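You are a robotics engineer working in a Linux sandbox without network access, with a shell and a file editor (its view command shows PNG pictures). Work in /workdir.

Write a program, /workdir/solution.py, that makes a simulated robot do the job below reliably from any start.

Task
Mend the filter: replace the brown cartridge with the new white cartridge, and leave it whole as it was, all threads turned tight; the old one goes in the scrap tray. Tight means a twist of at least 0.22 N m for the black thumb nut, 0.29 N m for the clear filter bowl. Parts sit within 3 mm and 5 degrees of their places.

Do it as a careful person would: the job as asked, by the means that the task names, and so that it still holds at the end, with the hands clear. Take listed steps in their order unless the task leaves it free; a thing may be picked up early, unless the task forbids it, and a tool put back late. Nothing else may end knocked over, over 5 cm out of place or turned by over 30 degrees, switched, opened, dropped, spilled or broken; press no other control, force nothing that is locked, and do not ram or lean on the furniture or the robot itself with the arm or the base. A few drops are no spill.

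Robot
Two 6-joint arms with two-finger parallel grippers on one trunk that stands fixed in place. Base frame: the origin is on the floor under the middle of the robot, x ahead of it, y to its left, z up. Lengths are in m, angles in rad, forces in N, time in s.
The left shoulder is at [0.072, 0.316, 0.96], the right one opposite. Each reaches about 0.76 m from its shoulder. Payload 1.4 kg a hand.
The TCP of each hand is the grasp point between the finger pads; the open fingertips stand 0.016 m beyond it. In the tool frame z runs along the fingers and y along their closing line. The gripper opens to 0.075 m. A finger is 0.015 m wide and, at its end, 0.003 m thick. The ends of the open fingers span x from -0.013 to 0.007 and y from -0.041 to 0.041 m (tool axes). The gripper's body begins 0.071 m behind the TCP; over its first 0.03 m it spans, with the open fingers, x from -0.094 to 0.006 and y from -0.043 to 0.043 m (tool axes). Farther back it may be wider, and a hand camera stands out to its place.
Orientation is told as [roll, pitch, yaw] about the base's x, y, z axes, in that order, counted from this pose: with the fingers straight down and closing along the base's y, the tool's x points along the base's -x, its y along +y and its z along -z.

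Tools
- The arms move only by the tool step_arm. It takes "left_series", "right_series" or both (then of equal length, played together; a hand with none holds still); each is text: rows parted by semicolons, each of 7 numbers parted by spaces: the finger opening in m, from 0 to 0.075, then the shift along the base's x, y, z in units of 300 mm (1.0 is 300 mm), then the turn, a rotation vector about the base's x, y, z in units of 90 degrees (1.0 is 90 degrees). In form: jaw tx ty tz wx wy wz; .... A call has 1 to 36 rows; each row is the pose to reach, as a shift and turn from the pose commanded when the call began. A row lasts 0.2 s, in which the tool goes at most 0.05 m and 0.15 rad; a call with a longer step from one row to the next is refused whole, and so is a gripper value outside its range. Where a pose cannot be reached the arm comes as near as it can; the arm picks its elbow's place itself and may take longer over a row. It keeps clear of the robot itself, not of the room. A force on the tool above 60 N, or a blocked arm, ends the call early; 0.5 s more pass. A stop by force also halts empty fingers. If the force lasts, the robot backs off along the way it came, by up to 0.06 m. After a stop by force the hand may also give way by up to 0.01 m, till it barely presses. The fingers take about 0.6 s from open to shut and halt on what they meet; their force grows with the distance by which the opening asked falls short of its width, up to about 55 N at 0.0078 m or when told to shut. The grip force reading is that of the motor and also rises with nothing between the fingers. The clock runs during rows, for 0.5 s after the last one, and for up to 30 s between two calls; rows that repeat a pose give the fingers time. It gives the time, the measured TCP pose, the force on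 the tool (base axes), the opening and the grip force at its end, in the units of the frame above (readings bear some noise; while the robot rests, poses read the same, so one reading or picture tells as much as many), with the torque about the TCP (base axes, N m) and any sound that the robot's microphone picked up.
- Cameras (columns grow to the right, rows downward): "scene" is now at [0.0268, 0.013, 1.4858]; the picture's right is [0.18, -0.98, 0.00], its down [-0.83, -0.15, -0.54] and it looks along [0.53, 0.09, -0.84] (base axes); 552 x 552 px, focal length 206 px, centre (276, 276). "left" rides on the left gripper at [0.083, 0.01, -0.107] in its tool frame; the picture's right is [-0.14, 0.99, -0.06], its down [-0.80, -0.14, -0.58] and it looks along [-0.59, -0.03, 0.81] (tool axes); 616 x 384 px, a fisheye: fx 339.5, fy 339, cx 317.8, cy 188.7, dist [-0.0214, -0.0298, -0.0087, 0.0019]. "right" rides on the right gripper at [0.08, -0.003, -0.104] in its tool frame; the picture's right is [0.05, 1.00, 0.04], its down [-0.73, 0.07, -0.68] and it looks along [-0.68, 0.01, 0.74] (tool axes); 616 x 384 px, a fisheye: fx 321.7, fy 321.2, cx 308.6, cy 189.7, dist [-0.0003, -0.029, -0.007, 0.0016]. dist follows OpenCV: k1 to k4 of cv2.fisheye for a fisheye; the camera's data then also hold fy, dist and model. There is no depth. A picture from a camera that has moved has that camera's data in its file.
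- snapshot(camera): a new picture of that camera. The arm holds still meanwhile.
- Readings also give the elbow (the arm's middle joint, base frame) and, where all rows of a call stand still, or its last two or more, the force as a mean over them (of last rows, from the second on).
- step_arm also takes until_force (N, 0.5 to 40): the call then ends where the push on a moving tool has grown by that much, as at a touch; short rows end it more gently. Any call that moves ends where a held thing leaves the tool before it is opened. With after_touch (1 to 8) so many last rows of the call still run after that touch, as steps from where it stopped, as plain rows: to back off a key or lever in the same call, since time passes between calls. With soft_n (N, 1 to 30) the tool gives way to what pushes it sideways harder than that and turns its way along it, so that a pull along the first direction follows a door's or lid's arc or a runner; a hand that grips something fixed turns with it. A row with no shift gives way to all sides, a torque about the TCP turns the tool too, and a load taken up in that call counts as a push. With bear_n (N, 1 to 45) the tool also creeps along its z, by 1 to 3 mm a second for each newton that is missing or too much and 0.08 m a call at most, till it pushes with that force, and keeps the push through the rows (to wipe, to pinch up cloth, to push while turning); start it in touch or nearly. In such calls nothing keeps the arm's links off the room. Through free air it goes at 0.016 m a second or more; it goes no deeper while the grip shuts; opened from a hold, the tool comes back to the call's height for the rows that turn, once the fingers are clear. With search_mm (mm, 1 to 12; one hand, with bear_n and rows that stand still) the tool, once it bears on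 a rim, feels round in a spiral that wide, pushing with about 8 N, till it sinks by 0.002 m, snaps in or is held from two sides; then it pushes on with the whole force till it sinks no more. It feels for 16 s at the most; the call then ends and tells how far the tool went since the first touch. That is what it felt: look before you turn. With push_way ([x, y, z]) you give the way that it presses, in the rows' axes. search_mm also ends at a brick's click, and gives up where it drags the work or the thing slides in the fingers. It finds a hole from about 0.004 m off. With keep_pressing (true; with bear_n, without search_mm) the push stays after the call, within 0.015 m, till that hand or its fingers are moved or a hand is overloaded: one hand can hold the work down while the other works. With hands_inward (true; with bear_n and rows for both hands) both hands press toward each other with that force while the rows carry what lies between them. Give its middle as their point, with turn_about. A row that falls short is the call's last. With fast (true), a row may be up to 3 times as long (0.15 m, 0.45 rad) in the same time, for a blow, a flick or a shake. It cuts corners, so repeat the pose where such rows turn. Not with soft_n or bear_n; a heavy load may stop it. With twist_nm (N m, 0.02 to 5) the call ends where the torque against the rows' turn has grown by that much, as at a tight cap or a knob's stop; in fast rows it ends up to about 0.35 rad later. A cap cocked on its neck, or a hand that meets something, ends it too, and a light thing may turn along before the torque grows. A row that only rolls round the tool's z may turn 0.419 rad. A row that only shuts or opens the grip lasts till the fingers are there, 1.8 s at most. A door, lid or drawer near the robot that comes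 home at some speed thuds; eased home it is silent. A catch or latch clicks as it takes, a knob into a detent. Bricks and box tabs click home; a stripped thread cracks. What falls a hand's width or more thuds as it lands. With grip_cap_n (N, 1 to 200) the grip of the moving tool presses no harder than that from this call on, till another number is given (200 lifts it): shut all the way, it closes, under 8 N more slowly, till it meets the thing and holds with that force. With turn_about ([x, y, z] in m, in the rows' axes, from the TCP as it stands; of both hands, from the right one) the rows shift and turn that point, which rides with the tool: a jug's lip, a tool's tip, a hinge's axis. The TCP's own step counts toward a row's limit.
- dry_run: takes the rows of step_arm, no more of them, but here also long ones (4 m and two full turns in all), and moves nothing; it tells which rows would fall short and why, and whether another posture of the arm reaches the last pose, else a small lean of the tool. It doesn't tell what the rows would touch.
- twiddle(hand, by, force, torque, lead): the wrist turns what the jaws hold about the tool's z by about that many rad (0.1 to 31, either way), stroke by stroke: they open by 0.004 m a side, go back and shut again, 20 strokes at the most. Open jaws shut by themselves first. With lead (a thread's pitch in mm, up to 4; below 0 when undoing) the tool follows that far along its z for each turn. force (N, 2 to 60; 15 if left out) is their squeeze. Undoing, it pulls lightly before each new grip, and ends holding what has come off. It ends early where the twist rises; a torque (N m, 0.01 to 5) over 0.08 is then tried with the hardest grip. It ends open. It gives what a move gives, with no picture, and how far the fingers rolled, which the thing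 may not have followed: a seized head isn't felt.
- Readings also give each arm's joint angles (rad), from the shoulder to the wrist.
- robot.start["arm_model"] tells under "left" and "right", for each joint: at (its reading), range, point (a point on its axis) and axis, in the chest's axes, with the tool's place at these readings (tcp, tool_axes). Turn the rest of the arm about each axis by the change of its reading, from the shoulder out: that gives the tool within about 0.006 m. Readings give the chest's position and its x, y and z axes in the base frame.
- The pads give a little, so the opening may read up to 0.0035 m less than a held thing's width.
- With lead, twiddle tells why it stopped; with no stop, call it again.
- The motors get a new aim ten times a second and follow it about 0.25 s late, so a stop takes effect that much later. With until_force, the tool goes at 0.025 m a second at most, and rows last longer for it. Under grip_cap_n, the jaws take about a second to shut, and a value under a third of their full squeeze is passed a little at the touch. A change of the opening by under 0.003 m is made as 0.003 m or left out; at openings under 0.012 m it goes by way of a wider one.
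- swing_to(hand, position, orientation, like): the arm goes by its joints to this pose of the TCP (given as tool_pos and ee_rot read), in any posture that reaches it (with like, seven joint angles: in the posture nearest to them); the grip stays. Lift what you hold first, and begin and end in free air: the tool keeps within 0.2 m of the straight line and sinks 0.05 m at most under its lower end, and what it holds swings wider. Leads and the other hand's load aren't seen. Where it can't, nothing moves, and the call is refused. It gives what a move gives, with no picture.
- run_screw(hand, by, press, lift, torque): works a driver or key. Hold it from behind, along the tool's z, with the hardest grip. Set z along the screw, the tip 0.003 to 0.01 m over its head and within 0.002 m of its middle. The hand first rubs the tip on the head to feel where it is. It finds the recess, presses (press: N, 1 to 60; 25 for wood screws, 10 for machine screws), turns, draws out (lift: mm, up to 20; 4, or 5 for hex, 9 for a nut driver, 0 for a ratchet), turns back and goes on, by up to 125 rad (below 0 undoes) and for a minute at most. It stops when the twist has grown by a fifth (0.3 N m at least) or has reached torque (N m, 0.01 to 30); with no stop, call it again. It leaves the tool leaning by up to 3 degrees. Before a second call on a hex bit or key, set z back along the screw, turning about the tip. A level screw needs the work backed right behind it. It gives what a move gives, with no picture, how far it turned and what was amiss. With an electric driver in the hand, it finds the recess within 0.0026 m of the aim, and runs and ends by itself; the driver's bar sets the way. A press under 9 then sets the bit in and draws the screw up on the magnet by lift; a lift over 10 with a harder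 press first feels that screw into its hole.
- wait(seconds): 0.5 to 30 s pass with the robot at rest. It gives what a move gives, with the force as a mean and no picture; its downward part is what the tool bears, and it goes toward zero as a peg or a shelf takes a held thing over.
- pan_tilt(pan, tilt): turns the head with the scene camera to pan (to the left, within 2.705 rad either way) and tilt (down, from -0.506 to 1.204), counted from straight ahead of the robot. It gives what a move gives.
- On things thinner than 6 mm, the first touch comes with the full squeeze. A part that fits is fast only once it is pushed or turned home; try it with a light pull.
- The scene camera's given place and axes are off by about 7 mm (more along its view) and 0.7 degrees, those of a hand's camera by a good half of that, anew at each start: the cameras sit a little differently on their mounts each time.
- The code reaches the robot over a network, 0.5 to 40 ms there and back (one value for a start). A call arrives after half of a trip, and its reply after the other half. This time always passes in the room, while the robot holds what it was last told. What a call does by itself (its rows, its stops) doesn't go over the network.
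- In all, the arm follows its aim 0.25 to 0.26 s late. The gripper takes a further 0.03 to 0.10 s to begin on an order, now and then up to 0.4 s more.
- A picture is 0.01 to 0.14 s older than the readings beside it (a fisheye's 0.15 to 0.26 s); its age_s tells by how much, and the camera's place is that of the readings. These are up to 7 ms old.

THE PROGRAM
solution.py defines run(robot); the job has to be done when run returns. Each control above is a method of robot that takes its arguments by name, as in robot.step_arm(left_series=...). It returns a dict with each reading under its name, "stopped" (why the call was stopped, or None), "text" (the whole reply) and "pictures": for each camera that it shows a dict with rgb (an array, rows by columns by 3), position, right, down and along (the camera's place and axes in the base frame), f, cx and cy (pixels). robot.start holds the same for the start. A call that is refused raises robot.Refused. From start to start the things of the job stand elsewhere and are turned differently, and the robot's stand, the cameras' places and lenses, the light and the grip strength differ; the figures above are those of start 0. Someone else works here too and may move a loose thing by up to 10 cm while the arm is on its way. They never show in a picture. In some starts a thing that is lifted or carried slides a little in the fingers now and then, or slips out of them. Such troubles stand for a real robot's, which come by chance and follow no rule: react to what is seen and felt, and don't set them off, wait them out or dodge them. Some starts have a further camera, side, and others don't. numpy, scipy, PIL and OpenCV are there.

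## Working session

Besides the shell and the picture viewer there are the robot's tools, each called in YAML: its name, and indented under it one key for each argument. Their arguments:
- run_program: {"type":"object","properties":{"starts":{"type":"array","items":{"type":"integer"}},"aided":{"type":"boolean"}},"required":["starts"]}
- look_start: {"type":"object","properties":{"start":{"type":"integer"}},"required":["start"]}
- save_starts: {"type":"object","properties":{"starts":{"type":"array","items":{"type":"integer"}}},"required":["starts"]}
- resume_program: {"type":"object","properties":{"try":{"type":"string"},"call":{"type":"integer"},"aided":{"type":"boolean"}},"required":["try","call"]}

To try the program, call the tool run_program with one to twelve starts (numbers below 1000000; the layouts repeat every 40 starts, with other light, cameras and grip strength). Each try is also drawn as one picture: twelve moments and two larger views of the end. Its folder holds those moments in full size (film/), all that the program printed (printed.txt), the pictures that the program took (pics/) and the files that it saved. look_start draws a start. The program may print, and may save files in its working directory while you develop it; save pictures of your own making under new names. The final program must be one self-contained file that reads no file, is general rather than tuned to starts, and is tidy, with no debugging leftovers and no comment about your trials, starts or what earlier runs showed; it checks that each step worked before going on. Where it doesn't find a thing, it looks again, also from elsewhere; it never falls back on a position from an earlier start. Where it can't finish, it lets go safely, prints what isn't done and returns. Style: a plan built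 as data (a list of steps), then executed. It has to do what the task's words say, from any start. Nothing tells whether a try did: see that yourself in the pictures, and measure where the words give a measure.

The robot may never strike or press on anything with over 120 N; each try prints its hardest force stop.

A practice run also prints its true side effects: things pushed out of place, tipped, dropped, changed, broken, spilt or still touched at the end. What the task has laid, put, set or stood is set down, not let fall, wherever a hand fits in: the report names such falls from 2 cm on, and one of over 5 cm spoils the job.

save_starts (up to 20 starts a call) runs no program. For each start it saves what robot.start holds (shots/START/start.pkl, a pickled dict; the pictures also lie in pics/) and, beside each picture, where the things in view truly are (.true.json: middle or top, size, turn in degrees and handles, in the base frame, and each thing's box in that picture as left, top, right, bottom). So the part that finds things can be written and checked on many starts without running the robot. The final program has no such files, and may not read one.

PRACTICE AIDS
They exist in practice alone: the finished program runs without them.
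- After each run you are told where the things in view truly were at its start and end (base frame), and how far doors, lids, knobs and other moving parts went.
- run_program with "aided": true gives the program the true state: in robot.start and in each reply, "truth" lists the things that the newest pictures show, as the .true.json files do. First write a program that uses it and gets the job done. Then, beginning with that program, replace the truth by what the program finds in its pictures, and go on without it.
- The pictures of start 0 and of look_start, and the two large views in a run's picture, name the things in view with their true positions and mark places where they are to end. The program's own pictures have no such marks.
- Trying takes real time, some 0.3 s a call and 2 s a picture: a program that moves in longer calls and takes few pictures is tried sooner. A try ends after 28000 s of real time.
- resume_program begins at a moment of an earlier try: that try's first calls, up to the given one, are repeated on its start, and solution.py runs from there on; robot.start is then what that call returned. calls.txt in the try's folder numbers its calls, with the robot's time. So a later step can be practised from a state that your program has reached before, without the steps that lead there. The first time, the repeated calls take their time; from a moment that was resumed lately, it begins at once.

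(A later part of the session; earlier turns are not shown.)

```bash
cd /workdir && cat src/a_base.py src/b_model.py src/c_belief.py
```

```text
from collections import namedtuple

import cv2
import numpy as np
from scipy.spatial.transform import Rotation

UP = np.array([0.0, 0.0, 1.0])
EYE = np.eye(3)
FINGERS_DOWN = np.diag([-1.0, 1.0, -1.0])
JOINTS = [0, 1, 3, 4, 5, 6]  # the readings list one joint that does not move
OPEN = 0.075
PLATE = np.array([0.152, 0.405, 0.9])  # the front left corner of the plate that bears the arms


class Trouble(Exception):
    """A step did not have the effect that it should have."""


# --------------------------------------------------------------------------
# Geometry
# --------------------------------------------------------------------------

def turn(vector):
    """The rotation matrix of a rotation vector."""
    return cv2.Rodrigues(np.asarray(vector, float))[0]


def turn_vector(matrix):
    return Rotation.from_matrix(matrix).as_rotvec()


def frame(rotation=EYE, position=(0.0, 0.0, 0.0)):
    pose = np.eye(4)
    pose[:3, :3], pose[:3, 3] = rotation, position
    return pose


def nudge(six):
    """The pose of a shift and a rotation vector."""
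    return frame(turn(six[3:]), six[:3])


def inverse(pose):
    return frame(pose[:3, :3].T, -pose[:3, :3].T @ pose[:3, 3])


def apply(pose, points):
    return np.asarray(points) @ pose[:3, :3].T + pose[:3, 3]


def offset(start, end):
    """The shift and the rotation vector from one pose to another, in the base's axes."""
    return np.r_[end[:3, 3] - start[:3, 3], turn_vector(end[:3, :3] @ start[:3, :3].T)]


def between(start, end, share):
    way = offset(start, end) * share
    return frame(turn(way[3:]) @ start[:3, :3], start[:3, 3] + way[:3])


def shifted(pose, shift):
    return frame(pose[:3, :3], pose[:3, 3] + shift)


def spun(pose, centre, angle):
    """The pose turned about the upright line through centre."""
    rotation = turn(UP * angle)
    return frame(rotation, centre - rotation @ centre) @ pose


def pointing(yaw, pitch=0.0):
    """Tool axes with the fingers down, then tipped outward by pitch, then yawed."""
    return turn(UP * yaw) @ turn([0, -pitch, 0]) @ FINGERS_DOWN


def heading(vector):
    return np.arctan2(vector[1], vector[0])


def level(angle):
    """The level direction with this heading."""
    return np.array([np.cos(angle), np.sin(angle), 0.0])


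def wrapped(angle, period=2 * np.pi):
    return (angle + period / 2) % period - period / 2


def norm(vectors):
    return np.linalg.norm(vectors, axis=-1)


def unit(vectors):
    return vectors / (norm(vectors)[..., None] + 1e-12)


class Chain:
    """The kinematics of one arm."""

    def __init__(self, start, side):
        model, chest = start["arm_model"][side], np.array(start["chest position"])
        self.at = np.array(model["at"])[JOINTS]
        self.low, self.high = np.array(model["range"])[JOINTS].T
        self.points = np.array(model["point"])[JOINTS] + chest
        self.axes = unit(np.array(model["axis"])[JOINTS])
        self.tool = frame(turn(turn_vector(np.array(model["tool_axes"]).T)), model["tcp"] + chest)
        self.base = self.points[0]

    def links(self, joints):
        """The tool pose, and a point on and the direction of each joint's axis."""
        rotation, shift = EYE, np.zeros(3)
        points, axes = np.empty((6, 3)), np.empty((6, 3))
        for i in range(6):
            points[i], axes[i] = rotation @ self.points[i] + shift, rotation @ self.axes[i]
            rotation = rotation @ turn(self.axes[i] * (joints[i] - self.at[i]))
            shift = points[i] - rotation @ self.points[i]
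        return frame(rotation, shift) @ self.tool, points, axes

    def forward(self, joints):
        return self.links(joints)[0]

    def jacobian(self, joints):
        pose, points, axes = self.links(joints)
        return np.vstack([np.cross(axes, pose[:3, 3] - points).T, axes.T])

    def solve(self, pose, joints=None):
        """The joints that give a tool pose, or None where it is out of reach."""
        if joints is None:
            joints = np.array([-heading(pose[:3, 3] - self.base), 0.7, 1.4, 1.0, 1.57, 0.0])
        scale = np.repeat([1.0, 0.3], 3)
        for _ in range(25):
            now = self.forward(joints)
            error = scale * offset(now, pose)
            if norm(error) < 1e-5:
                return joints
            slope = scale[:, None] * self.jacobian(joints)
            step = np.linalg.solve(slope.T @ slope + 1e-5 * np.eye(6), slope.T @ error)
            joints = np.clip(joints + step * min(1, 0.5 / np.abs(step).max()), self.low, self.high)
        return None

    def weight_torques(self, joints):
        """Roughly what the arm's own weight puts on each joint."""
        pose, points, axes = self.links(joints)
        lever = np.cross(axes, UP)
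        masses = [(1.0, points[2], 2), (1.2, points[3], 3), (0.9, apply(pose, [-0.044, 0, -0.12]), 5)]
        return sum(9.8 * mass * ((at - points) * lever).sum(1) * (np.arange(6) < borne_by)
                   for mass, at, borne_by in masses)


class Picture:
    """A camera's picture with its lens model."""

    def __init__(self, data):
        self.rgb = np.asarray(data["rgb"], np.float32)
        axes = np.array([data["right"], data["down"], data["along"]]).T
        self.pose = frame(turn(turn_vector(axes)), data["position"])
        self.focal = np.array([data["f"], data.get("fy", data["f"])])
        self.centre = np.array([data["cx"], data["cy"]]) - 0.5
        self.dist = data["dist"] if data.get("model") == "fisheye" else None
        self.covered = np.zeros(self.rgb.shape[:2], np.uint8)  # where the robot is in the way
        self.tone = cv2.GaussianBlur(np.log(self.rgb + 25), (0, 0), 0.7)

    def _stretch(self, angle):
        return 1 + sum(k * angle ** (2 * i + 2) for i, k in enumerate(self.dist))

    def pixels(self, points):
        """Where points, given in the camera's axes, show."""
        if self.dist is None:
            return self.centre + self.focal * points[..., :2] / np.maximum(points[..., 2:], 1e-3)
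        off_axis = norm(points[..., :2]) + 1e-12
        angle = np.minimum(np.arctan2(off_axis, points[..., 2]), 1.4)
        return self.centre + self.focal * points[..., :2] * (angle * self._stretch(angle) / off_axis)[..., None]

    def rays(self, pixels):
        """The lines of sight through pixels, in the camera's axes."""
        flat = (np.asarray(pixels, float) - self.centre) / self.focal
        radius = norm(flat) + 1e-12
        angle = np.arctan(radius)
        if self.dist is not None:
            for _ in range(8):
                angle = np.minimum(radius / self._stretch(angle), 1.4)
        return np.concatenate([flat * (np.sin(angle) / radius)[..., None], np.cos(angle)[..., None]], -1)

    def shows(self, pixels, margin=4):
        size = np.array(self.rgb.shape[1::-1])
        inside = np.all((pixels >= margin) & (pixels <= size - 1 - margin), axis=-1)
        return inside & (self.dist is None or norm((pixels - self.centre) / self.focal) < 0.95)


def sample(image, pixels):
    """The image's values at a two-dimensional array of pixel positions."""
    pixels = np.asarray(pixels, np.float32)
    return cv2.remap(image, pixels[..., 0], pixels[..., 1], cv2.INTER_LINEAR, borderMode=cv2.BORDER_REPLICATE)


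# --------------------------------------------------------------------------
# Shapes of the parts (in m at nominal size, z from each part's foot)
# --------------------------------------------------------------------------

NOTHING, BRASS, BLUE, BLACK, BROWN, WHITE, GLASS = range(7)
ALONG_PORTS = frame(np.array([[0.0, 0, 1], [1, 0, 0], [0, 1, 0]]), [0, 0, 0.0165])

# A round or six-sided prism along the z of its own frame.
Solid = namedtuple("Solid", "colour radius low high bore sides frame", defaults=(0.0, 0, np.eye(4)))


def cartridge(colour):
    return [Solid(BLUE, 0.0192, 0.0, 0.004, 0.006), Solid(colour, 0.0188, 0.004, 0.0538),
            Solid(BLUE, 0.0192, 0.0538, 0.0578, 0.006)]


SHAPES = {
    "head": [Solid(BRASS, 0.0356, 0.0, 0.032), Solid(BRASS, 0.023, 0.032, 0.0443),
             Solid(WHITE, 0.0045, 0.0443, 0.101), Solid(BRASS, 0.003, 0.101, 0.1137)],
    "ports": [Solid(BRASS, 0.017, 0.033, 0.049, 0, 6, ALONG_PORTS),
              Solid(BRASS, 0.017, -0.049, -0.033, 0, 6, ALONG_PORTS),
              Solid(BRASS, 0.0117, 0.049, 0.065, 0, 0, ALONG_PORTS),
              Solid(BRASS, 0.0117, -0.065, -0.049, 0, 0, ALONG_PORTS)],
    "old": cartridge(BROWN),
    "new": cartridge(WHITE),
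    "nut": [Solid(BLACK, 0.0075, 0.0, 0.004), Solid(BLACK, 0.0133, 0.004, 0.0145, 0.003)],
    "bowl": [Solid(BLUE, 0.0284, 0.0, 0.015, 0.025), Solid(GLASS, 0.0274, 0.015, 0.093)],
}

# The outline of a finger as its hand's camera sees it (tool axes, y from the pad).
FINGER_BACK = np.array([[0.0055, 0.0029, 0.0165], [0.0058, 0.0075, -0.0109],
                        [0.0063, 0.0230, -0.0489], [0.0064, 0.0244, -0.0565]])
FINGER_PAD = np.array([[0.0055, 0.0, 0.0165], [-0.0055, 0.0, 0.0165],
                       [-0.0263, 0.0005, -0.0075], [-0.0491, 0.0023, -0.0325]])
FINGER_ROOT = np.array([[x, y, z] for x in (0.007, -0.1) for y in (0.0, 0.024) for z in (-0.05, -0.068)])
RAIL = np.array([[x, y, z] for x in (0.009, -0.1) for y in (-0.045, 0.0, 0.045) for z in (-0.056, -0.09)])

Edges = namedtuple("Edges", "owner points tangents")


def line_samples(start, end, spacing):
    count = max(1, int(round(norm(end - start) / spacing)))
    steps = (np.arange(count)[:, None] + 0.5) / count
    return start + steps * (end - start), np.tile(unit(end - start), (count, 1))


def solid_edges(solid, eye, spacing):
    """Points and tangents on a solid's rims and on its outline as seen from eye."""
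    pieces = []
    if solid.sides:
        angles = np.arange(solid.sides + 1) * 2 * np.pi / solid.sides
    else:
        eye = apply(inverse(solid.frame), eye)
        reach = norm(eye[:2])
        angles = heading(eye) + np.arccos(min(1.0, solid.radius / reach)) * np.array([-1, 1])
    corners = solid.radius * np.c_[np.cos(angles), np.sin(angles), 0 * angles]
    for corner in corners[:solid.sides or 2]:
        pieces.append(line_samples(corner + UP * solid.low, corner + UP * solid.high, spacing))
    for height in () if solid.colour == GLASS else (solid.low, solid.high):
        if solid.sides:
            pieces += [line_samples(a + UP * height, b + UP * height, spacing) for a, b in zip(corners, corners[1:])]
            continue
        for radius in filter(None, (solid.radius, solid.bore)):
            around = np.linspace(0, 2 * np.pi, max(8, int(2 * np.pi * radius / spacing)), endpoint=False)
            ring = np.c_[np.cos(around), np.sin(around), 0 * around]
            pieces.append((ring * radius + UP * height, np.cross(UP, ring)))
    points, tangents = map(np.vstack, zip(*pieces))
    return apply(solid.frame, points), tangents @ solid.frame[:3, :3].T


def solid_hits(solid, eye, rays):
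    """How far along each ray from eye the solid is met, inf where it is not."""
    eye, rays = apply(inverse(solid.frame), eye), rays @ solid.frame[:3, :3] + 1e-12
    nearest = np.full(len(rays), np.inf)
    angles = (np.arange(solid.sides) + 0.5) * 2 * np.pi / max(solid.sides, 1)
    normals = np.c_[np.cos(angles), np.sin(angles)]
    apothem = solid.radius * np.cos(np.pi / solid.sides) if solid.sides else solid.radius

    def width(at):
        return (at[:, :2] @ normals.T).max(1) if solid.sides else norm(at[:, :2])

    depths = [(height - eye[2]) / rays[:, 2] for height in (solid.low, solid.high)]
    depths += [(apothem - eye[:2] @ normal) / (rays[:, :2] @ normal) for normal in normals]
    if not solid.sides:
        a, b = (rays[:, :2] ** 2).sum(1), rays[:, :2] @ eye[:2]
        for radius, side in ((solid.radius, -1), (solid.bore, 1)):
            square = b * b - a * (eye[:2] @ eye[:2] - radius ** 2)
            depths.append(np.where(square > 0, (side * np.sqrt(np.abs(square)) - b) / a, -1))
    for depth in depths:
        at = eye + rays * depth[:, None]
        across = width(at)
        on = ((depth > 0) & (across <= apothem + 1e-7) & (across >= solid.bore - 1e-7)
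              & (at[:, 2] >= solid.low - 1e-7) & (at[:, 2] <= solid.high + 1e-7))
        nearest = np.where(on, np.minimum(nearest, depth), nearest)
    return nearest


def cast(placed, rays):
    """The depth and colour of what each ray meets; placed maps parts into the camera's axes."""
    depth, colour = np.full(len(rays), np.inf), np.full(len(rays), NOTHING)
    for name, pose in placed.items():
        back = np.linalg.inv(pose)
        for solid in SHAPES[name]:
            if solid.colour != GLASS:
                hit = solid_hits(solid, back[:3, 3], rays @ back[:3, :3].T)
                colour[hit < depth] = solid.colour
                depth = np.minimum(depth, hit)
    return depth, colour


def part_edges(placed, focal):
    """The parts' edges that no part hides, about three pixels apart."""
    found = []
    for owner, (name, pose) in enumerate(placed.items()):
        eye = np.linalg.inv(pose)[:3, 3]
        for solid in SHAPES[name]:
            points, tangents = solid_edges(solid, eye, 3 * norm(eye) / focal)
            found.append((np.full(len(points), owner), points, tangents, apply(pose, points)))
    owner, points, tangents, seen = map(np.concatenate, zip(*found))
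    visible = cast(placed, unit(seen))[0] > norm(seen) - 0.0012
    return Edges(owner[visible], points[visible], tangents[visible])


def finger_points(points, side, gap):
    return (points + [0, gap / 2, 0]) * [1, side, 1]


def finger_edges(gap):
    lines = [finger_points(outline, side, gap) for side in (1, -1)
             for outline in (FINGER_BACK, FINGER_PAD[1:], np.array([FINGER_BACK[0], FINGER_PAD[0]]))]
    pieces = [line_samples(a, b, 0.0015) for line in lines for a, b in zip(line, line[1:])]
    points, tangents = map(np.vstack, zip(*pieces))
    return Edges(np.zeros(len(points), int), points, tangents)


def hand_mask(picture, tool, gap, grow):
    """The pixels that a gripper covers; tool is its pose in the camera's axes."""
    mask = np.zeros(picture.rgb.shape[:2], np.uint8)
    tip = np.vstack([FINGER_BACK[:2], FINGER_PAD[:3], FINGER_BACK[1] * [1, 0, 1]])
    wedge = np.vstack([FINGER_BACK[1:], FINGER_PAD[2:], FINGER_BACK[1:] * [1, 0, 1]])
    blocks = [finger_points(block, side, gap) for side in (1, -1) for block in (tip, wedge, FINGER_ROOT)]
    for block in blocks + [RAIL]:
        seen = apply(tool, (block[:, None] + block[None]).reshape(-1, 3) / 2)
        if seen[:, 2].min() > 0:
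            cv2.fillConvexPoly(mask, cv2.convexHull(picture.pixels(seen).round().astype(np.int32)), 1)
    return cv2.dilate(mask, cv2.getStructuringElement(cv2.MORPH_ELLIPSE, (2 * grow + 1, 2 * grow + 1))) > 0


# --------------------------------------------------------------------------
# What is known of the arms and the parts: one Kalman filter over all of it
# --------------------------------------------------------------------------

# How a real arm may differ from its readings: a first guess and its spread.
ARM_ERRORS = {
    "zero": (0.0, [0.015, 0.02, 0.025, 0.04, 0.03, 0.04]),
    "sag": (0.0, [1e-6, 0.002, 0.003, 0.02, 0.02, 1e-6]),
    "backlash": ([0.002, 0.0, 0.0, 0.002, 0.002, 0.004], 0.002),
    "wrist": (0.0, [0.002] * 3 + [0.015] * 3),
    "mount": (0.0, [0.0025, 0.0025, 0.0055, 0.004, 0.004, 0.004]),
    "play": (0.0, [0.0015, 0.0015, 0.002, 0.003, 0.002, 0.003]),
}

Posture = namedtuple("Posture", "joints sense gap")  # sense: the way that each joint last moved


def seat(six):
    """A part's pose from its shift, its lean about x and y, and its yaw."""
    return frame(turn([six[3], six[4], 0]) @ turn(UP * six[5]), six[:3])


def unseat(pose):
    axis = np.cross(UP, pose[:3, 2])
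    lean = unit(axis) * np.arctan2(norm(axis), pose[2, 2])
    return np.r_[pose[:3, 3], lean[:2], heading(turn(-lean) @ pose[:3, 0])]


class Belief:
    """Each part hangs on a parent: the table, another part or a hand."""

    def __init__(self, chains):
        self.chains = chains
        self.postures, self.mounts, self.slots = {}, {}, {}
        self.parents = {name: "table" for name in SHAPES if name != "ports"}
        sizes = {"table": 1, "size": 1, **{name: 6 for name in self.parents},
                 **{(side, error): 6 for side in chains for error in ARM_ERRORS}}
        for (key, size), end in zip(sizes.items(), np.cumsum(list(sizes.values()))):
            self.slots[key] = np.arange(end - size, end)
        self.mean, self.cov = np.zeros(end), np.zeros((end, end))
        self.reset("table", 0.74, 0.01)
        self.reset("size", 1.0, 0.03)
        for side in chains:
            for error, (mean, spread) in ARM_ERRORS.items():
                self.reset((side, error), mean, spread)

    def get(self, key, state=None):
        return (self.mean if state is None else state)[self.slots[key]]

    @property
    def table(self):
        return self.get("table")[0]

    @property
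    def size(self):
        return self.get("size")[0]

    def reset(self, key, mean, spread, which=slice(None)):
        slot = self.slots[key][which]
        self.mean[slot] = mean
        self.cov[slot, :] = self.cov[:, slot] = 0
        self.cov[slot, slot] = np.square(spread)

    def loosen(self, key, spread):
        self.cov[self.slots[key], self.slots[key]] += np.square(spread)

    def put(self, name, parent, mean, spread):
        self.parents[name] = parent
        self.reset(name, mean, spread)

    def moved(self, side, posture):
        """Take new readings; the play that was seen at the last ones fades with the way."""
        if side in self.postures:
            way = np.abs(posture.joints - self.postures[side].joints)
            kept = np.exp(-0.01 - way / 0.6 - way.max() / 2)
            slot = self.slots[side, "play"]
            self.mean[slot] *= kept
            self.cov[slot, :] *= kept[:, None]
            self.cov[:, slot] *= kept
            self.loosen((side, "play"), ARM_ERRORS["play"][1] * np.sqrt(1 - kept ** 2))
        self.postures[side] = posture

    def tool(self, side, state=None, joints=None, sense=None):
        """Where a tool truly is at its readings, or would be at others."""
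        chain = self.chains[side]
        joints = self.postures[side].joints if joints is None else joints
        sense = self.postures[side].sense if sense is None else sense
        zero, sag, backlash, wrist, _, play = (self.get((side, error), state) for error in ARM_ERRORS)
        true = joints + zero + sag * chain.weight_torques(joints) - backlash * sense + play
        return chain.forward(true) @ nudge(wrist)

    def camera(self, side, state=None):
        return self.tool(side, state) @ self.mount(side, state)

    def mount(self, side, state=None):
        return self.mounts[side] @ nudge(self.get((side, "mount"), state))

    def pose(self, name, state=None):
        """The pose of a part, or of the frame that a parent gives to its parts."""
        if name == "table":
            return frame(EYE, UP * self.get("table", state))
        if name in self.chains:
            return self.tool(name, state) @ frame(FINGERS_DOWN)
        name = "head" if name == "ports" else name
        parent, six = self.parents[name], self.get(name, state)
        if parent in self.parents:
            six[:3] *= self.get("size", state)
        return self.pose(parent, state) @ seat(six)

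    def point(self, name, height=0.0):
        """The point on a part's axis at a nominal height over its foot."""
        return apply(self.pose(name), UP * height * self.size)

    def lineage(self, name):
        """The slots on which a pose depends."""
        if name in self.chains:
            return {(name, error) for error in ARM_ERRORS}
        name = "head" if name == "ports" else name
        return {"table"} if name == "table" else {name, "size"} | self.lineage(self.parents[name])

    def slope(self, function, keys, state):
        """A function's value and its derivative by the state."""
        value = function(state)
        slope = np.zeros(value.shape + state.shape)
        for index in np.concatenate([self.slots[key] for key in keys]):
            near = state.copy()
            near[index] += 1e-6
            slope[..., index] = (function(near) - value) / 1e-6
        return value, slope

    def hang(self, name, parent):
        """Give a part a new parent, leaving it where it is."""
        def relative(state):
            return unseat(inverse(self.pose(parent, state)) @ self.pose(name, state))

        value, slope = self.slope(relative, self.lineage(name) | self.lineage(parent), self.mean)
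        change = np.eye(len(self.mean))
        change[self.slots[name]] = slope
        self.mean[self.slots[name]], self.parents[name] = value, parent
        self.cov = change @ self.cov @ change.T

    def posterior(self, state, slopes, errors, weights):
        """Mean and covariance, given measurements that were linearised at state."""
        weighted = slopes.T * weights
        cov = np.linalg.solve(np.eye(len(state)) + self.cov @ weighted @ slopes, self.cov)
        return self.mean + cov @ weighted @ (errors + slopes @ (state - self.mean)), (cov + cov.T) / 2

    def measure(self, function, keys, measured, spread):
        value, slope = self.slope(function, keys, self.mean)
        weights = np.ones(len(value)) / np.square(spread)
        self.mean, self.cov = self.posterior(self.mean, slope, measured - value, weights)
```

```bash
cd /workdir && cat src/d_sight.py src/e_arm.py
```

```text
# --------------------------------------------------------------------------
# Fitting the shapes' edges to a hand camera's picture
# --------------------------------------------------------------------------

BLUENESS = np.array([-0.6, -0.4, 1.0], np.float32)
DARKNESS = np.array([-0.35, -0.45, -0.2], np.float32)
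ANY, BLUER, DARKER = range(3)  # what changes across an edge, along its normal

Fit = namedtuple("Fit", "score mean cov count")


def edge_response(kind, across, along):
    """How much the tone's gradients across and along an edge look like its kind, 0 to 1."""
    if kind == ANY:
        strength = norm(across) - norm(along)
    else:
        channel = BLUENESS if kind == BLUER else DARKNESS
        strength = (2.5 if kind == BLUER else 1.5) * (across @ channel - np.abs(along @ channel))
    strength = np.maximum(strength, 0) ** 2
    return strength / (strength + 0.05 ** 2)


class Outline:
    """The edges that the camera should see, as a function of the belief's state."""

    def __init__(self, belief, picture, side, names, state):
        self.picture, self.state = picture, state
        gap = belief.postures[side].gap

        def placed(at):
            if not names:
                return inverse(belief.mount(side, at))[None]
            back, size = inverse(belief.camera(side, at)), frame(EYE * belief.get("size", at))
            return np.array([back @ belief.pose(name, at) @ size for name in names])

        keys = belief.lineage(side).union(*map(belief.lineage, names)) if names else [(side, "mount")]
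        poses, slopes = belief.slope(placed, keys, state)
        parts = dict(zip(names, poses))
        edges = part_edges(parts, picture.focal[0]) if names else finger_edges(gap)
        points = np.c_[edges.points, np.ones(len(edges.points))]
        seen = np.einsum("nij,nj->ni", poses[edges.owner, :3], points)
        tangents = np.einsum("nij,nj->ni", poses[edges.owner, :3, :3], edges.tangents)
        pixels = picture.pixels(seen)
        run = picture.pixels(seen + 1e-3 * tangents) - pixels
        normals = unit(run)[:, ::-1] * [1, -1]
        keep = picture.shows(pixels) & (seen[:, 2] > 0.02)
        ahead, behind = pixels + 1.5 * normals, pixels - 1.5 * normals
        if names:
            hidden = hand_mask(picture, inverse(belief.mount(side, state)), gap, 3)
            keep &= sample(hidden.astype(np.float32), pixels[None])[0] < 0.5
            ahead, behind = (cast(parts, picture.rays(at))[1] for at in (ahead, behind))
            blue = (ahead == BLUE) * 1 - (behind == BLUE)
            dark = np.isin(ahead, (BLACK, BROWN)) * 1 - np.isin(behind, (BLACK, BROWN))
            worth = np.where(ahead == behind, 0.4, 1.0)
        else:
            hidden = hand_mask(picture, poses[0], gap, 0)
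            inside = cv2.GaussianBlur(hidden.astype(np.float32), (0, 0), 2)
            dark = np.sign(sample(inside, ahead[None]) - sample(inside, behind[None]))[0]
            blue, worth, hidden = 0 * dark, np.abs(dark), hidden & False
        normals *= np.where(np.where(blue != 0, blue, dark) < 0, -1, 1)[:, None]
        worth = worth * np.minimum(1, norm(run) * norm(seen) / (1e-3 * picture.focal[0]))
        self.hidden, self.owner = hidden, edges.owner[keep]
        self.kinds = np.where(blue != 0, BLUER, np.where(dark != 0, DARKER, ANY))[keep]
        self.seen, self.normals, self.worth = seen[keep], normals[keep], worth[keep]
        self.motion = np.einsum("nijs,nj->nis", slopes[self.owner, :3], points[keep])
        lens = np.stack([picture.pixels(self.seen + 1e-5 * axis) - pixels[keep] for axis in EYE], -1) / 1e-5
        self.flow = lens @ self.motion

    def pixels(self, state):
        return self.picture.pixels(self.seen + self.motion @ (state - self.state))

    def shifts(self, reach, count):
        """The best few shifts of the whole outline over the picture."""
        pixels = self.pixels(self.state).round().astype(int)
        low, high = np.maximum(pixels.min(0) - reach, 0), pixels.max(0) + reach + 1
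        window = np.s_[low[1]:high[1], low[0]:high[0]]
        down, right = np.gradient(cv2.GaussianBlur(self.picture.tone[window], (0, 0), 0.8), axis=(0, 1))
        octants = np.round(heading(self.normals.T) * 8 / np.pi).astype(int) % np.where(self.kinds == ANY, 8, 16)
        total = np.zeros((2 * reach + 1, 2 * reach + 1), np.float32)
        for kind, octant in set(zip(self.kinds, octants)):
            cos, sin = np.float32([np.cos(octant * np.pi / 8), np.sin(octant * np.pi / 8)])
            response = edge_response(kind, cos * right + sin * down, cos * down - sin * right)
            response[self.hidden[window]] = 0.15
            response = np.pad(cv2.dilate(response, np.ones((3, 3))), reach, constant_values=0.15)
            for i in np.flatnonzero((self.kinds == kind) & (octants == octant)):
                x, y = pixels[i] - low
                total += response[y:y + 2 * reach + 1, x:x + 2 * reach + 1] * self.worth[i] * (1 + (kind != ANY))
        total = cv2.GaussianBlur(total, (0, 0), 1.0)
        peaks = np.argwhere(total == cv2.dilate(total, np.ones((9, 9))))
        return peaks[np.argsort(-total[tuple(peaks.T)])[:count], ::-1] - reach

    def match(self, state, slack):
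        """How far each edge lies from the picture's, in pixels, and how well that one suits it."""
        steps = np.arange(-2.5 * slack - 2, 2.5 * slack + 2.1, 0.5)
        lines = self.pixels(state)[:, None] + steps[:, None] * self.normals[:, None]
        aside = (self.normals[:, ::-1] * [1, -1])[:, None]
        before, middle, after = (sample(self.picture.tone, lines + k * aside) for k in (-1, 0, 1))
        tone = (before + middle + after) / 3
        across, along = 2 * np.gradient(tone, axis=1), (after - before) / 2
        suits = np.zeros(across.shape[:2])
        for kind in (ANY, BLUER, DARKER):
            suits[self.kinds == kind] = edge_response(kind, across[self.kinds == kind], along[self.kinds == kind])
        contrast = cv2.GaussianBlur(norm(across * np.exp(tone)), (5, 1), 1.0)
        rise, fall = contrast[:, 1:-1] - contrast[:, :-2], contrast[:, 1:-1] - contrast[:, 2:]
        appeal = suits[:, 1:-1] * contrast[:, 1:-1] ** 0.3 * ((rise >= 0) & (fall > 0))
        rows, best = np.arange(len(appeal)), (appeal * np.exp(-0.5 * (steps[1:-1] / (1.5 * slack)) ** 2)).argmax(1)
        rise, fall = rise[rows, best], fall[rows, best]
        errors = steps[best + 1] + 0.25 * np.clip((rise - fall) / (rise + fall + 1e-9), -1, 1)
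        return errors, suits[rows, best + 1] * (appeal[rows, best] > 0)

    def refine(self, belief, state, slacks):
        slopes = np.einsum("ni,nis->ns", self.normals, self.flow)
        for slack in slacks:
            errors, suits = self.match(state, slack)
            trust = self.worth * suits / (1 + (errors / slack) ** 2) ** 2
            state, cov = belief.posterior(state, slopes, errors, trust / max(slack, 1.5) ** 2)
        score = (self.worth * suits * np.exp(-0.5 * errors ** 2)).sum() / self.worth.sum()
        return Fit(score, state, cov, self.worth.sum())


def fit_outline(belief, picture, side, names, tries=3):
    """The belief that explains the picture best; without names, the fingers are fitted."""
    outline = Outline(belief, picture, side, names, belief.mean)
    best = Fit(0.0, belief.mean, belief.cov, outline.worth.sum())
    if best.count < 10:
        return best
    flow = outline.flow.mean(0)
    doubt = np.sqrt(np.linalg.eigvalsh(flow @ belief.cov @ flow.T).max())
    for shift in outline.shifts(int(np.clip(4 * doubt, 5, 220)), tries):
        state = belief.posterior(belief.mean, flow, shift, np.ones(2))[0]
        for slacks in ((3, 3, 2, 2, 1.5), (1.5, 1, 1, 0.8, 0.8)):
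            near = Outline(belief, picture, side, names, state)
            if near.worth.sum() < max(10, 0.4 * outline.worth.sum()):
                break
            fit = near.refine(belief, state, slacks)
            state = fit.mean
        else:
            best = max(best, fit, key=lambda each: each.score)
    return best


# --------------------------------------------------------------------------
# Moving the soft arms
# --------------------------------------------------------------------------

TRAIL = np.array([0.0055, 0.018, 0.014, 0.010, 0.011, 0.0115])  # friction keeps a joint so far behind its aim
STIFFNESS = np.array([80.0, 80.0, 80.0, 10.0, 10.0, 10.0])
NEGLIGIBLE = np.array([0.0015, 0.0015, 0.002, 0.002, 0.003, 0.005])
SLUGGISH = np.array([0.0, 0.0, 0.0, 0.5, 0.5, 0.5])  # the wrist follows later, by so much of a row
NO_LOAD = np.zeros(6)


class Arm:
    """One arm: its readings, what it was last told, and the aims that take it along a path."""

    def __init__(self, start, side, belief):
        self.side, self.belief, self.chain = side, belief, belief.chains[side]
        self.joints = np.array(start[f"{side}_joint angles"])[JOINTS]
        self.sense, self.bias, self.trail = np.zeros(6), np.zeros(6), TRAIL.copy()
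        self.read(start)
        self.aim, self.jaw = self.joints, self.gap
        belief.mounts[side] = inverse(self.chain.forward(self.joints)) @ Picture(start["pictures"][side]).pose

    def read(self, reply):
        rotation = Rotation.from_euler("xyz", reply[f"{self.side}_ee_rot"]).as_matrix() @ FINGERS_DOWN
        rounded = np.array(reply[f"{self.side}_joint angles"])[JOINTS]
        joints = self.chain.solve(frame(rotation, reply[f"{self.side}_tool_pos"]), rounded)
        self.pass_through(rounded if joints is None else joints)
        self.gap = float(np.clip(reply[f"{self.side}_finger_gap"], 0, OPEN))
        self.belief.moved(self.side, Posture(self.joints, self.sense, self.gap))

    def pass_through(self, joints):
        self.sense = np.clip(self.sense + (joints - self.joints) / 0.003, -1, 1)
        self.joints = joints

    @property
    def pose(self):
        return self.belief.tool(self.side)

    def solve(self, pose, near=None):
        """The readings at which the tool would truly be at a pose, or None."""
        joints = self.chain.solve(pose, near)
        for _ in range(2):
            if joints is not None:
                sense = np.clip(self.sense + (joints - self.joints) / 0.003, -1, 1)
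                error = inverse(self.belief.tool(self.side, None, joints, sense)) @ self.chain.forward(joints)
                joints = self.chain.solve(pose @ error, joints)
        return joints

    def path(self, poses):
        path = [self.joints]
        for pose in poses:
            path.append(self.solve(pose, path[-1]))
            if path[-1] is None:
                raise Trouble(f"the {self.side} hand cannot reach {np.round(pose[:3, 3], 3)}")
        return path[1:]

    def give(self, joints, load):
        """How far the joints give while the tool exerts a force and a torque."""
        return self.chain.jacobian(joints).T @ load / STIFFNESS

    def aims(self, path, load=NO_LOAD):
        """Aims that lead the joints along a path, against their friction and a load."""
        aims, at = [], self.joints
        for joints, following in zip(path, path[1:] + path[-1:]):
            driven = np.abs(joints - at) > NEGLIGIBLE
            lead = self.bias + driven * np.sign(joints - at) * self.trail + SLUGGISH * (following - joints)
            aims.append(joints + lead + self.give(joints, load))
            at = np.where(driven, joints, at)
        return aims

    def learn(self, sense):
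        """Take from a move through free air how far the joints trail, and what a load adds."""
        surprise = np.clip(self.aim - self.joints - self.bias - sense * self.trail, -0.01, 0.01) * np.abs(sense)
        self.bias += 0.25 * surprise
        self.trail = np.clip(self.trail + 0.15 * surprise * sense, 0.4 * TRAIL, 1.8 * TRAIL)


class Rig:
    """The robot with both arms; every reply updates their readings."""

    def __init__(self, robot):
        self.robot = robot
        self.belief = Belief({side: Chain(robot.start, side) for side in ("left", "right")})
        self.left, self.right = (Arm(robot.start, side, self.belief) for side in ("left", "right"))

    def call(self, control, **arguments):
        try:
            self.reply = getattr(self.robot, control)(**arguments)
        except self.robot.Refused as refusal:
            raise Trouble(f"{control} was refused: {refusal}") from refusal
        self.left.read(self.reply)
        self.right.read(self.reply)
        return self.reply

    def play(self, series, jaws=None, **options):
        """Send each arm's aims, as many for each, cut into rows that are short enough."""
        jaws = {arm: (jaws or {}).get(arm, [arm.jaw] * len(aims)) for arm, aims in series.items()}
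        poses = {arm: [arm.chain.forward(np.clip(aim, arm.chain.low, arm.chain.high)) for aim in [arm.aim] + aims]
                 for arm, aims in series.items()}
        ways = np.array([[offset(a, b) for a, b in zip(each, each[1:])] for each in poses.values()])
        ways /= 3 if options.get("fast") else 1
        counts = np.maximum(norm(ways[..., :3]) / 0.048, norm(ways[..., 3:]) / 0.147).max(0).astype(int) + 1
        rows = {arm: [(None, each[0])] + [(jaw, between(a, b, (k + 1) / count)) for a, b, count, jaw
                                          in zip(each, each[1:], counts, jaws[arm]) for k in range(count)]
                for arm, each in poses.items()}
        units = np.repeat([0.3, np.pi / 2], 3)
        for arm, aims in series.items():
            arm.aim, arm.jaw = np.clip(aims[-1], arm.chain.low, arm.chain.high), jaws[arm][-1]
        for first in range(0, counts.sum(), 36):
            texts = {f"{arm.side}_series": ";".join(
                " ".join(f"{value:.6f}" for value in (jaw, *offset(each[first][1], pose) / units))
                for jaw, pose in each[first + 1:first + 37]) for arm, each in rows.items()}
            stopped = self.call("step_arm", **texts, **options)["stopped"]
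            if stopped:
                for arm in series:
                    arm.aim = arm.joints
                raise Trouble(stopped)

    def follow(self, arm, path, load=NO_LOAD, rest=0):
        """Take an arm along a path of joint readings; tell which way each joint was driven last."""
        aims = arm.aims(path, load)
        for joints in path[:-1]:
            arm.pass_through(joints)
        self.play({arm: aims + aims[-1:] * rest})
        return np.round((aims[-1] - path[-1] - arm.bias) / arm.trail)

    def glide(self, arm, pose, stride=0.03, load=NO_LOAD, rest=0):
        """Take a tool straight to a pose, so far in each row."""
        start = arm.pose
        way = offset(start, pose)
        count = int(max(norm(way[:3]) / stride, norm(way[3:]) / 0.12)) + 1
        return self.follow(arm, arm.path([between(start, pose, (k + 1) / count) for k in range(count)]), load, rest)

    def reach(self, arm, pose, within=0.004, stride=0.03):
        """Go through free air to a pose, come to rest, and correct what friction has left."""
        for _ in range(6):
            arm.learn(self.glide(arm, pose, stride, rest=3))
            if norm(offset(arm.pose, pose)[:3] * [1, 1, 0.5]) < within:
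                return

    def set_jaw(self, arm, gap, force=200):
        arm.jaw = min(gap, OPEN)
        self.play({arm: [arm.aim]}, grip_cap_n=force)
```

```bash
cd /workdir && cat src/f_bench.py; cat x1.py devlib.py build.py
```

```text
# --------------------------------------------------------------------------
# The table as seen from above
# --------------------------------------------------------------------------

CELL = 0.004
GRID = np.dstack(np.meshgrid(np.arange(-0.1, 0.9, CELL), np.arange(-0.86, 0.86, CELL)))
TRAY_RIM = 0.025


def cells(points):
    return (np.asarray(points)[..., :2] - GRID[0, 0]) / CELL


def look_up(field, points):
    return sample(field, cells(np.atleast_2d(points))[None])[0]


def disc(radius):
    return cv2.getStructuringElement(cv2.MORPH_ELLIPSE, (2 * round(radius / CELL) + 1,) * 2)


def blurred(field, radius):
    return cv2.filter2D(field.astype(np.float32), -1, disc(radius) / disc(radius).sum())


def distance_to(mask):
    """Each cell's distance from the mask, below zero within it."""
    outside, inside = (cv2.distanceTransform(np.uint8(each), cv2.DIST_L2, 5) for each in (~mask, mask))
    return (outside - inside) * CELL


def patches(mask, radius):
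    """The parts of a mask that are wider than a disc, the largest first."""
    count, labels = cv2.connectedComponents(cv2.morphologyEx(np.uint8(mask), cv2.MORPH_OPEN, disc(radius)))
    return sorted((labels == label for label in range(1, count)), key=np.sum, reverse=True)


def hull(masks):
    filled = np.zeros(GRID.shape[:2], np.uint8)
    if masks:
        cv2.fillConvexPoly(filled, cv2.convexHull(cv2.findNonZero(np.uint8(np.any(masks, 0)))), 1)
    return filled > 0


def peaks(field, least, count):
    """The places of a field's highest tops."""
    tops = (field == cv2.dilate(field, disc(0.025))) & (field > least)
    return list(GRID[tops][np.argsort(-field[tops])[:count]])


class TopView:
    """A picture's colours, laid out on a level; red and blue are told against green."""

    def __init__(self, picture, height):
        points = np.dstack([GRID, np.full(GRID.shape[:2], height)])
        pixels = picture.pixels(apply(inverse(picture.pose), points))
        tone = np.log(cv2.GaussianBlur(sample(picture.rgb, pixels), (0, 0), 0.8) + 8)
        self.red, self.blue, self.light = tone[..., 0] - tone[..., 1], tone[..., 2] - tone[..., 1], tone.mean(2)
        eye = picture.pose[:3, 3]
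        at_plate = eye + (points - eye) * max(0.0, eye[2] - PLATE[2]) / (eye[2] - height)
        self.plate = (at_plate[..., 0] < PLATE[0] + 0.01) & (np.abs(at_plate[..., 1]) < PLATE[1] + 0.01)
        self.shown = picture.shows(pixels, 1) & (sample(picture.covered, pixels) == 0)

    def scrap_tray(self):
        """The cells of the red tray."""
        redness = np.where(self.shown, self.red + 0.6 * self.blue, 0)
        smooth = blurred(redness, 0.05)
        away = norm(GRID - peaks(smooth, -np.inf, 1)[0])
        around = np.percentile(redness[(away > 0.13) & (away < 0.17)], 80)
        found = hull(patches((redness > (smooth.max() + around) / 2) & (away < 0.15), 0.004)[:1])
        if smooth.max() < around + 0.12 or not 0.008 < found.sum() * CELL ** 2 < 0.04:
            raise Trouble("the scrap tray is not to be seen")
        return found


def filter_places(picture, height, likely):
    """Where a dark column with a blue top and a blue collar stands on something brass."""
    foot, collar, waist, cap = (TopView(picture, height + up) for up in (0.01, 0.04, 0.055, 0.095))
    darkness = blurred(waist.light, 0.1) - (blurred(waist.light, 0.012) + blurred(cap.light, 0.02)) / 2
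    blue = np.minimum(blurred(cap.blue, 0.016), cv2.dilate(blurred(collar.blue, 0.008), disc(0.028)))
    contrast = np.minimum(blue - blurred(foot.blue, 0.1), blue - cv2.erode(foot.blue, disc(0.05)) - 0.3)
    return peaks(np.float32(np.maximum(darkness, 0) * contrast * likely * cap.shown), 0.04, 3)


def cap_places(picture, height, likely):
    """Where something as blue and as wide as a cartridge's cap is at a height."""
    view = TopView(picture, height)
    blueness = blurred(view.blue - view.red, 0.012)
    standing_out = cv2.morphologyEx(blueness, cv2.MORPH_TOPHAT, disc(0.04))
    return peaks(np.where((standing_out > 0.1) & likely & view.shown, blueness, -9), -1, 3)


class Bench:
    """Where the table is bare, and how far each place is from the trays, the leaflet and the walls."""

    def __init__(self, picture, height):
        view = TopView(picture, height)
        from_tray, open_view = distance_to(view.scrap_tray()), view.shown & ~view.plate
        tint = np.dstack([view.red, view.blue])
        tint -= np.median(tint[view.plate & view.shown & (np.abs(GRID[..., 1]) < 0.25)], 0)
        warmth = tint[..., 0] - tint[..., 1]
        beside_tray = (np.abs(from_tray - 0.04) < 0.025) & (warmth > 0.3) & open_view
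        if beside_tray.sum() < 100:
            raise Trouble("the table is not to be seen")
        wood_tint, wood_light = np.median(tint[beside_tray], 0), np.median(view.light[beside_tray])
        likeness = (tint @ [1, 1j]) / (wood_tint @ [1, 1j])
        woody = (likeness.real > 0.62) & (np.abs(np.angle(likeness)) < 0.4) & (view.light > wood_light - 0.9)
        woody &= open_view
        along, depth = self.table_axes(view.light, woody, open_view, from_tray)
        wood = np.any([piece for piece in patches(woody & (depth > 0) & (from_tray > 0), 0.008)
                       if piece.sum() * CELL ** 2 > 0.008], 0)
        self.top = hull([wood])
        self.from_walls = np.float32(np.minimum(along - along[wood].min(), along[wood].max() - along))

        self.filter_places = filter_places(
            picture, height, open_view & (distance_to(self.top) < -0.02) & (blurred(wood, 0.1) > 0.25))
        if not self.filter_places:
            raise Trouble("the filter is not to be seen")
        eye, place = picture.pose[:3, 3], self.filter_places[0]
        tip = eye[:2] + (place - eye[:2]) * (eye[2] - height) / (eye[2] - height - 0.13)
        behind_filter = hull([norm(GRID - place) < 0.085, norm(GRID - tip) < 0.055])

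        other = open_view & (depth > 0) & (self.from_walls > 0.02) & ~woody & ~behind_filter & (from_tray > 0.01)
        self.mat = hull(patches(other & (warmth < 0) & self.top, 0.012)[:1])
        self.from_mat = distance_to(self.mat) - 0.01
        self.from_leaflet = distance_to(hull(patches(other & (self.from_mat > 0.005) & self.top, 0.012)[:1]))
        self.from_edges = -distance_to((wood | (behind_filter & self.top)) & ~view.plate)
        self.lay_tray(picture, height)

    @staticmethod
    def table_axes(light, woody, open_view, from_tray):
        """Each cell's place along the wood's grain, and how far it lies behind the front edge."""
        by_y, by_x = np.gradient(light)
        grain = np.angle(((by_x + 1j * by_y) ** 2)[distance_to(woody) < -0.02].sum()) / 2
        nearer = cells(GRID - 3 * CELL * level(grain)[:2])
        drop = woody * np.clip(light - sample(np.where(open_view, light, 9), nearer) - 0.25, 0, 0.3)
        edges = []
        for angle in grain + np.linspace(-0.1, 0.1, 21):
            rows = np.round((GRID @ level(angle)[:2] + 1) / CELL).astype(int)
            strength = np.bincount(rows.ravel(), drop.ravel())[:rows[from_tray < 0].min() + 3]
            edges.append((strength.max(), angle, strength.argmax() * CELL - 1))
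        _, angle, edge = max(edges)
        return GRID @ level(angle + np.pi / 2)[:2], GRID @ level(angle)[:2] - edge + CELL

    def lay_tray(self, picture, height):
        tray = TopView(picture, height + TRAY_RIM / 2).scrap_tray()
        self.tray, self.from_tray = GRID[tray].mean(0), distance_to(tray)
        self.bare = np.min([self.from_edges, self.from_tray, self.from_mat, self.from_leaflet], 0)


FILTER=['head','ports','old','nut','bowl']
def look(rig,arm,names,tag=''):
    B=rig.belief;P=Picture(rig.robot.snapshot(camera=arm.side)['pictures'][arm.side])
    if not getattr(arm,'seen',0)>=2:
        arm.seen=getattr(arm,'seen',0)+1;f=fit_outline(B,P,arm.side,[]);B.mean,B.cov=f.mean,f.cov
    r0=apply(inverse(arm.pose),B.point(names[0],.03))
    f=fit_outline(B,P,arm.side,names)
    if f.score>0.3: B.mean,B.cov=f.mean,f.cov
    print('look',rig.robot.n,tag,arm.side,names[0],'%.2f %d'%(f.score,f.count),(apply(inverse(arm.pose),B.point(names[0],.03))-r0)*1000)
    o=Outline(B,P,arm.side,names,B.mean);u=o.pixels(o.state);k=3
    im=cv2.resize((255*(P.rgb[...,::-1]/255)**.75).astype('uint8'),None,fx=k,fy=k,interpolation=cv2.INTER_CUBIC)
    for p,kd in zip(u,o.kinds): cv2.circle(im,(int(p[0]*k+k/2),int(p[1]*k+k/2)),1,[(0,255,0),(0,255,255),(0,0,255)][kd],-1)
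    cv2.imwrite('fit%03d.jpg'%rig.robot.n,im)
    return f
def hold_pose(B,az,sg,phi=30,psi=20,r=0.058):
    H=B.pose('head');u=H[:3,0]*np.sign(H[:2,0]@[np.cos(az),np.sin(az)])
    w=turn(u*np.radians(phi*sg))@UP;a=np.radians(psi)
    z=-(w*np.cos(a)+u*np.sin(a));x=-(u*np.cos(a)-w*np.sin(a));R=np.array([x,np.cross(z,x),z]).T
    return frame(R,H[:3,3]+(UP*.0165+u*r)*B.size-R@[-.002,0,.009])
def save(rig,name):
    d={k:v for k,v in vars(rig.belief).items() if k!='chains'};d['postures']={k:tuple(v) for k,v in d['postures'].items()}
    pickle.dump((rig.robot.n,d,[{k:v for k,v in vars(a).items() if k not in('belief','chain')} for a in (rig.left,rig.right)],{k:v for k,v in vars(rig).items() if k not in('robot','belief','left','right','reply')},rig.start0),open(name+'.pkl','wb'));print('saved',name,rig.robot.n)
def newrig(robot):
    st=robot.start
    rig=Rig(robot);rig.start0=dict({k:v for k,v in st.items() if k not in('truth','text')},pictures={k:dict(v,rgb=np.zeros((4,4,3))) for k,v in st['pictures'].items()});return rig
def restore(robot,blob):
    import base64,zlib
    n,d,A,g,st=pickle.loads(zlib.decompress(base64.b64decode(blob)));now=robot.start;robot.start=st;rig=newrig(robot);robot.n=n
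    d['postures']={k:Posture(*v) for k,v in d['postures'].items()};vars(rig.belief).update(d);vars(rig).update(g)
    for a,v in zip((rig.left,rig.right),A): vars(a).update(v)
    return rig
def wr(rig,arm):
    r=rig.reply;lag=arm.aim-arm.joints-arm.bias
    return 'F %s T %s gap %.4f lag %s'%(r[arm.side+'_contact_force'],r[arm.side+'_torque'],arm.gap,(lag*1000).round())
def yaw_of(pose): return heading(-pose[:3,0])
def top(B,name,h,yaw,x=-0.003): return frame(pointing(yaw),B.point(name,h)-pointing(yaw)@[x,0,0])
def wrench(arm,sense):
    tau=(arm.aim-arm.joints-arm.bias-sense*arm.trail)*STIFFNESS
    return np.linalg.solve(arm.chain.jacobian(arm.joints).T,tau)
def arc(rig,arm,start,c,angle,rise=0,load=NO_LOAD,rest=0,step=.13):
    n=int(abs(angle)/step)+1
    return rig.follow(arm,arm.path([shifted(spun(start,c,angle*(k+1)/n),UP*rise*(k+1)/n) for k in range(n)]),load,rest)
def put_down(rig,L,name,xy,dyaw,gap,high=.12):
    B=rig.belief
    goal=frame(turn(UP*(unseat(B.pose(name))[5]+dyaw)),[*xy,B.table]);P=goal@inverse(B.pose(name))@L.pose
    rig.glide(L,shifted(P,UP*high));rig.reach(L,shifted(P,UP*.01));rig.glide(L,shifted(P,-UP*.004),.006,rest=2);print(wr(rig,L),offset(P,L.pose))
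    B.hang(name,'table');B.reset(name,0,0,[2,3,4]);B.loosen(name,[.002,.002,0,0,0,0])
    rig.set_jaw(L,gap);rig.reach(L,shifted(P,UP*.05));look(rig,L,[name]);tr(rig.robot)
def rel(B,a,b='head'): return unseat(inverse(B.pose(b))@B.pose(a))[:5]*1000
def over(B,L,name,h,yaw):
    H=B.pose('head');P=H@frame(EYE,UP*h*B.size)@inverse(B.pose(name))@L.pose
    return H@frame(turn(UP*wrapped(yaw-yaw_of(P))))@inverse(H)@P
def stroke(rig,L,name,h,y0,y1,wide,tight,load,rise,step=.3):
    B=rig.belief;c=B.point(name);ya=yaw_of(L.pose)
    def seg(a,b,st,dz0,dz1):
        n=int(abs(b-a)/st)+1
        return [shifted(top(B,name,h,a+(b-a)*(k+1)/n),UP*(dz0+(dz1-dz0)*(k+1)/n)) for k in range(n)]
    back=L.path(seg(ya,y0,.3,0,0));ab=L.aims(back)
    for q in back: L.pass_through(q)
    fw=L.path(seg(y0,y1,step,0,rise));af=L.aims(fw,load)
    aims=[L.aim]+ab+ab[-1:]+ab[-1:]*2+af+af[-1:]*2
    jaws=[wide]*(2+len(ab))+[tight]*(4+len(af))
    rig.play({L:aims},jaws={L:jaws},fast=True,grip_cap_n=200)
    return offset(shifted(top(B,name,h,y1),UP*rise),L.pose)
import sys,pickle,time,traceback
np.set_printoptions(precision=4,suppress=True,linewidth=170)
class Log:
    def __init__(s,r): s.r=r; s.start=r.start; s.Refused=r.Refused; s.f=open('log.pkl','wb'); s.n=0; s.truth={}; s.put('start',{},r.start)
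    def put(s,n,kw,r):
        d=dict(r); d['pictures']={k:{a:b for a,b in v.items() if a!='rgb'} for k,v in r.get('pictures',{}).items()}
        pickle.dump((n,kw,d),s.f); s.f.flush()
        if 't' in r: s.t=r['t']
        for t in r.get('truth') or []:
            if 'centre' in t: s.truth[t['name']]=t
    def note(s,**kw): pickle.dump(('note',kw,{}),s.f); s.f.flush()
    def __getattr__(s,n):
        def f(**kw):
            s.n+=1
            r=getattr(s.r,n)(**kw); s.put(n,kw,r); return r
        return f
TN={'head':'brass filter head','nut':'black thumb nut','bowl':'clear filter bowl','old':'brown cartridge','new':'white cartridge'}
def tr(robot,tag=''):
    print(tag,'#%d t=%.0f'%(robot.n,robot.t),' | '.join(f"{k} {robot.truth[n]['centre']} y{robot.truth[n]['yaw']:.0f} t{robot.truth[n]['tilt']}" for k,n in TN.items() if n in robot.truth))
def run(robot):
    sys.stdout=open('out.txt','w',buffering=1)
    t=time.time()
    try: main(Log(robot))
    except Exception: traceback.print_exc(file=sys.stdout)
    print('real time',time.time()-t,'cpu',time.process_time())
import sys,glob
def build(extra=(),out='solution.py',pat='src/[a-y]_*.py'):
    s=''.join(open(f).read() for f in sorted(glob.glob(pat)))
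    for f in extra: s+='\n'+open(f).read()
    open(out,'w').write(s.rstrip()+'\n')
if __name__=='__main__': build(sys.argv[1:])
```

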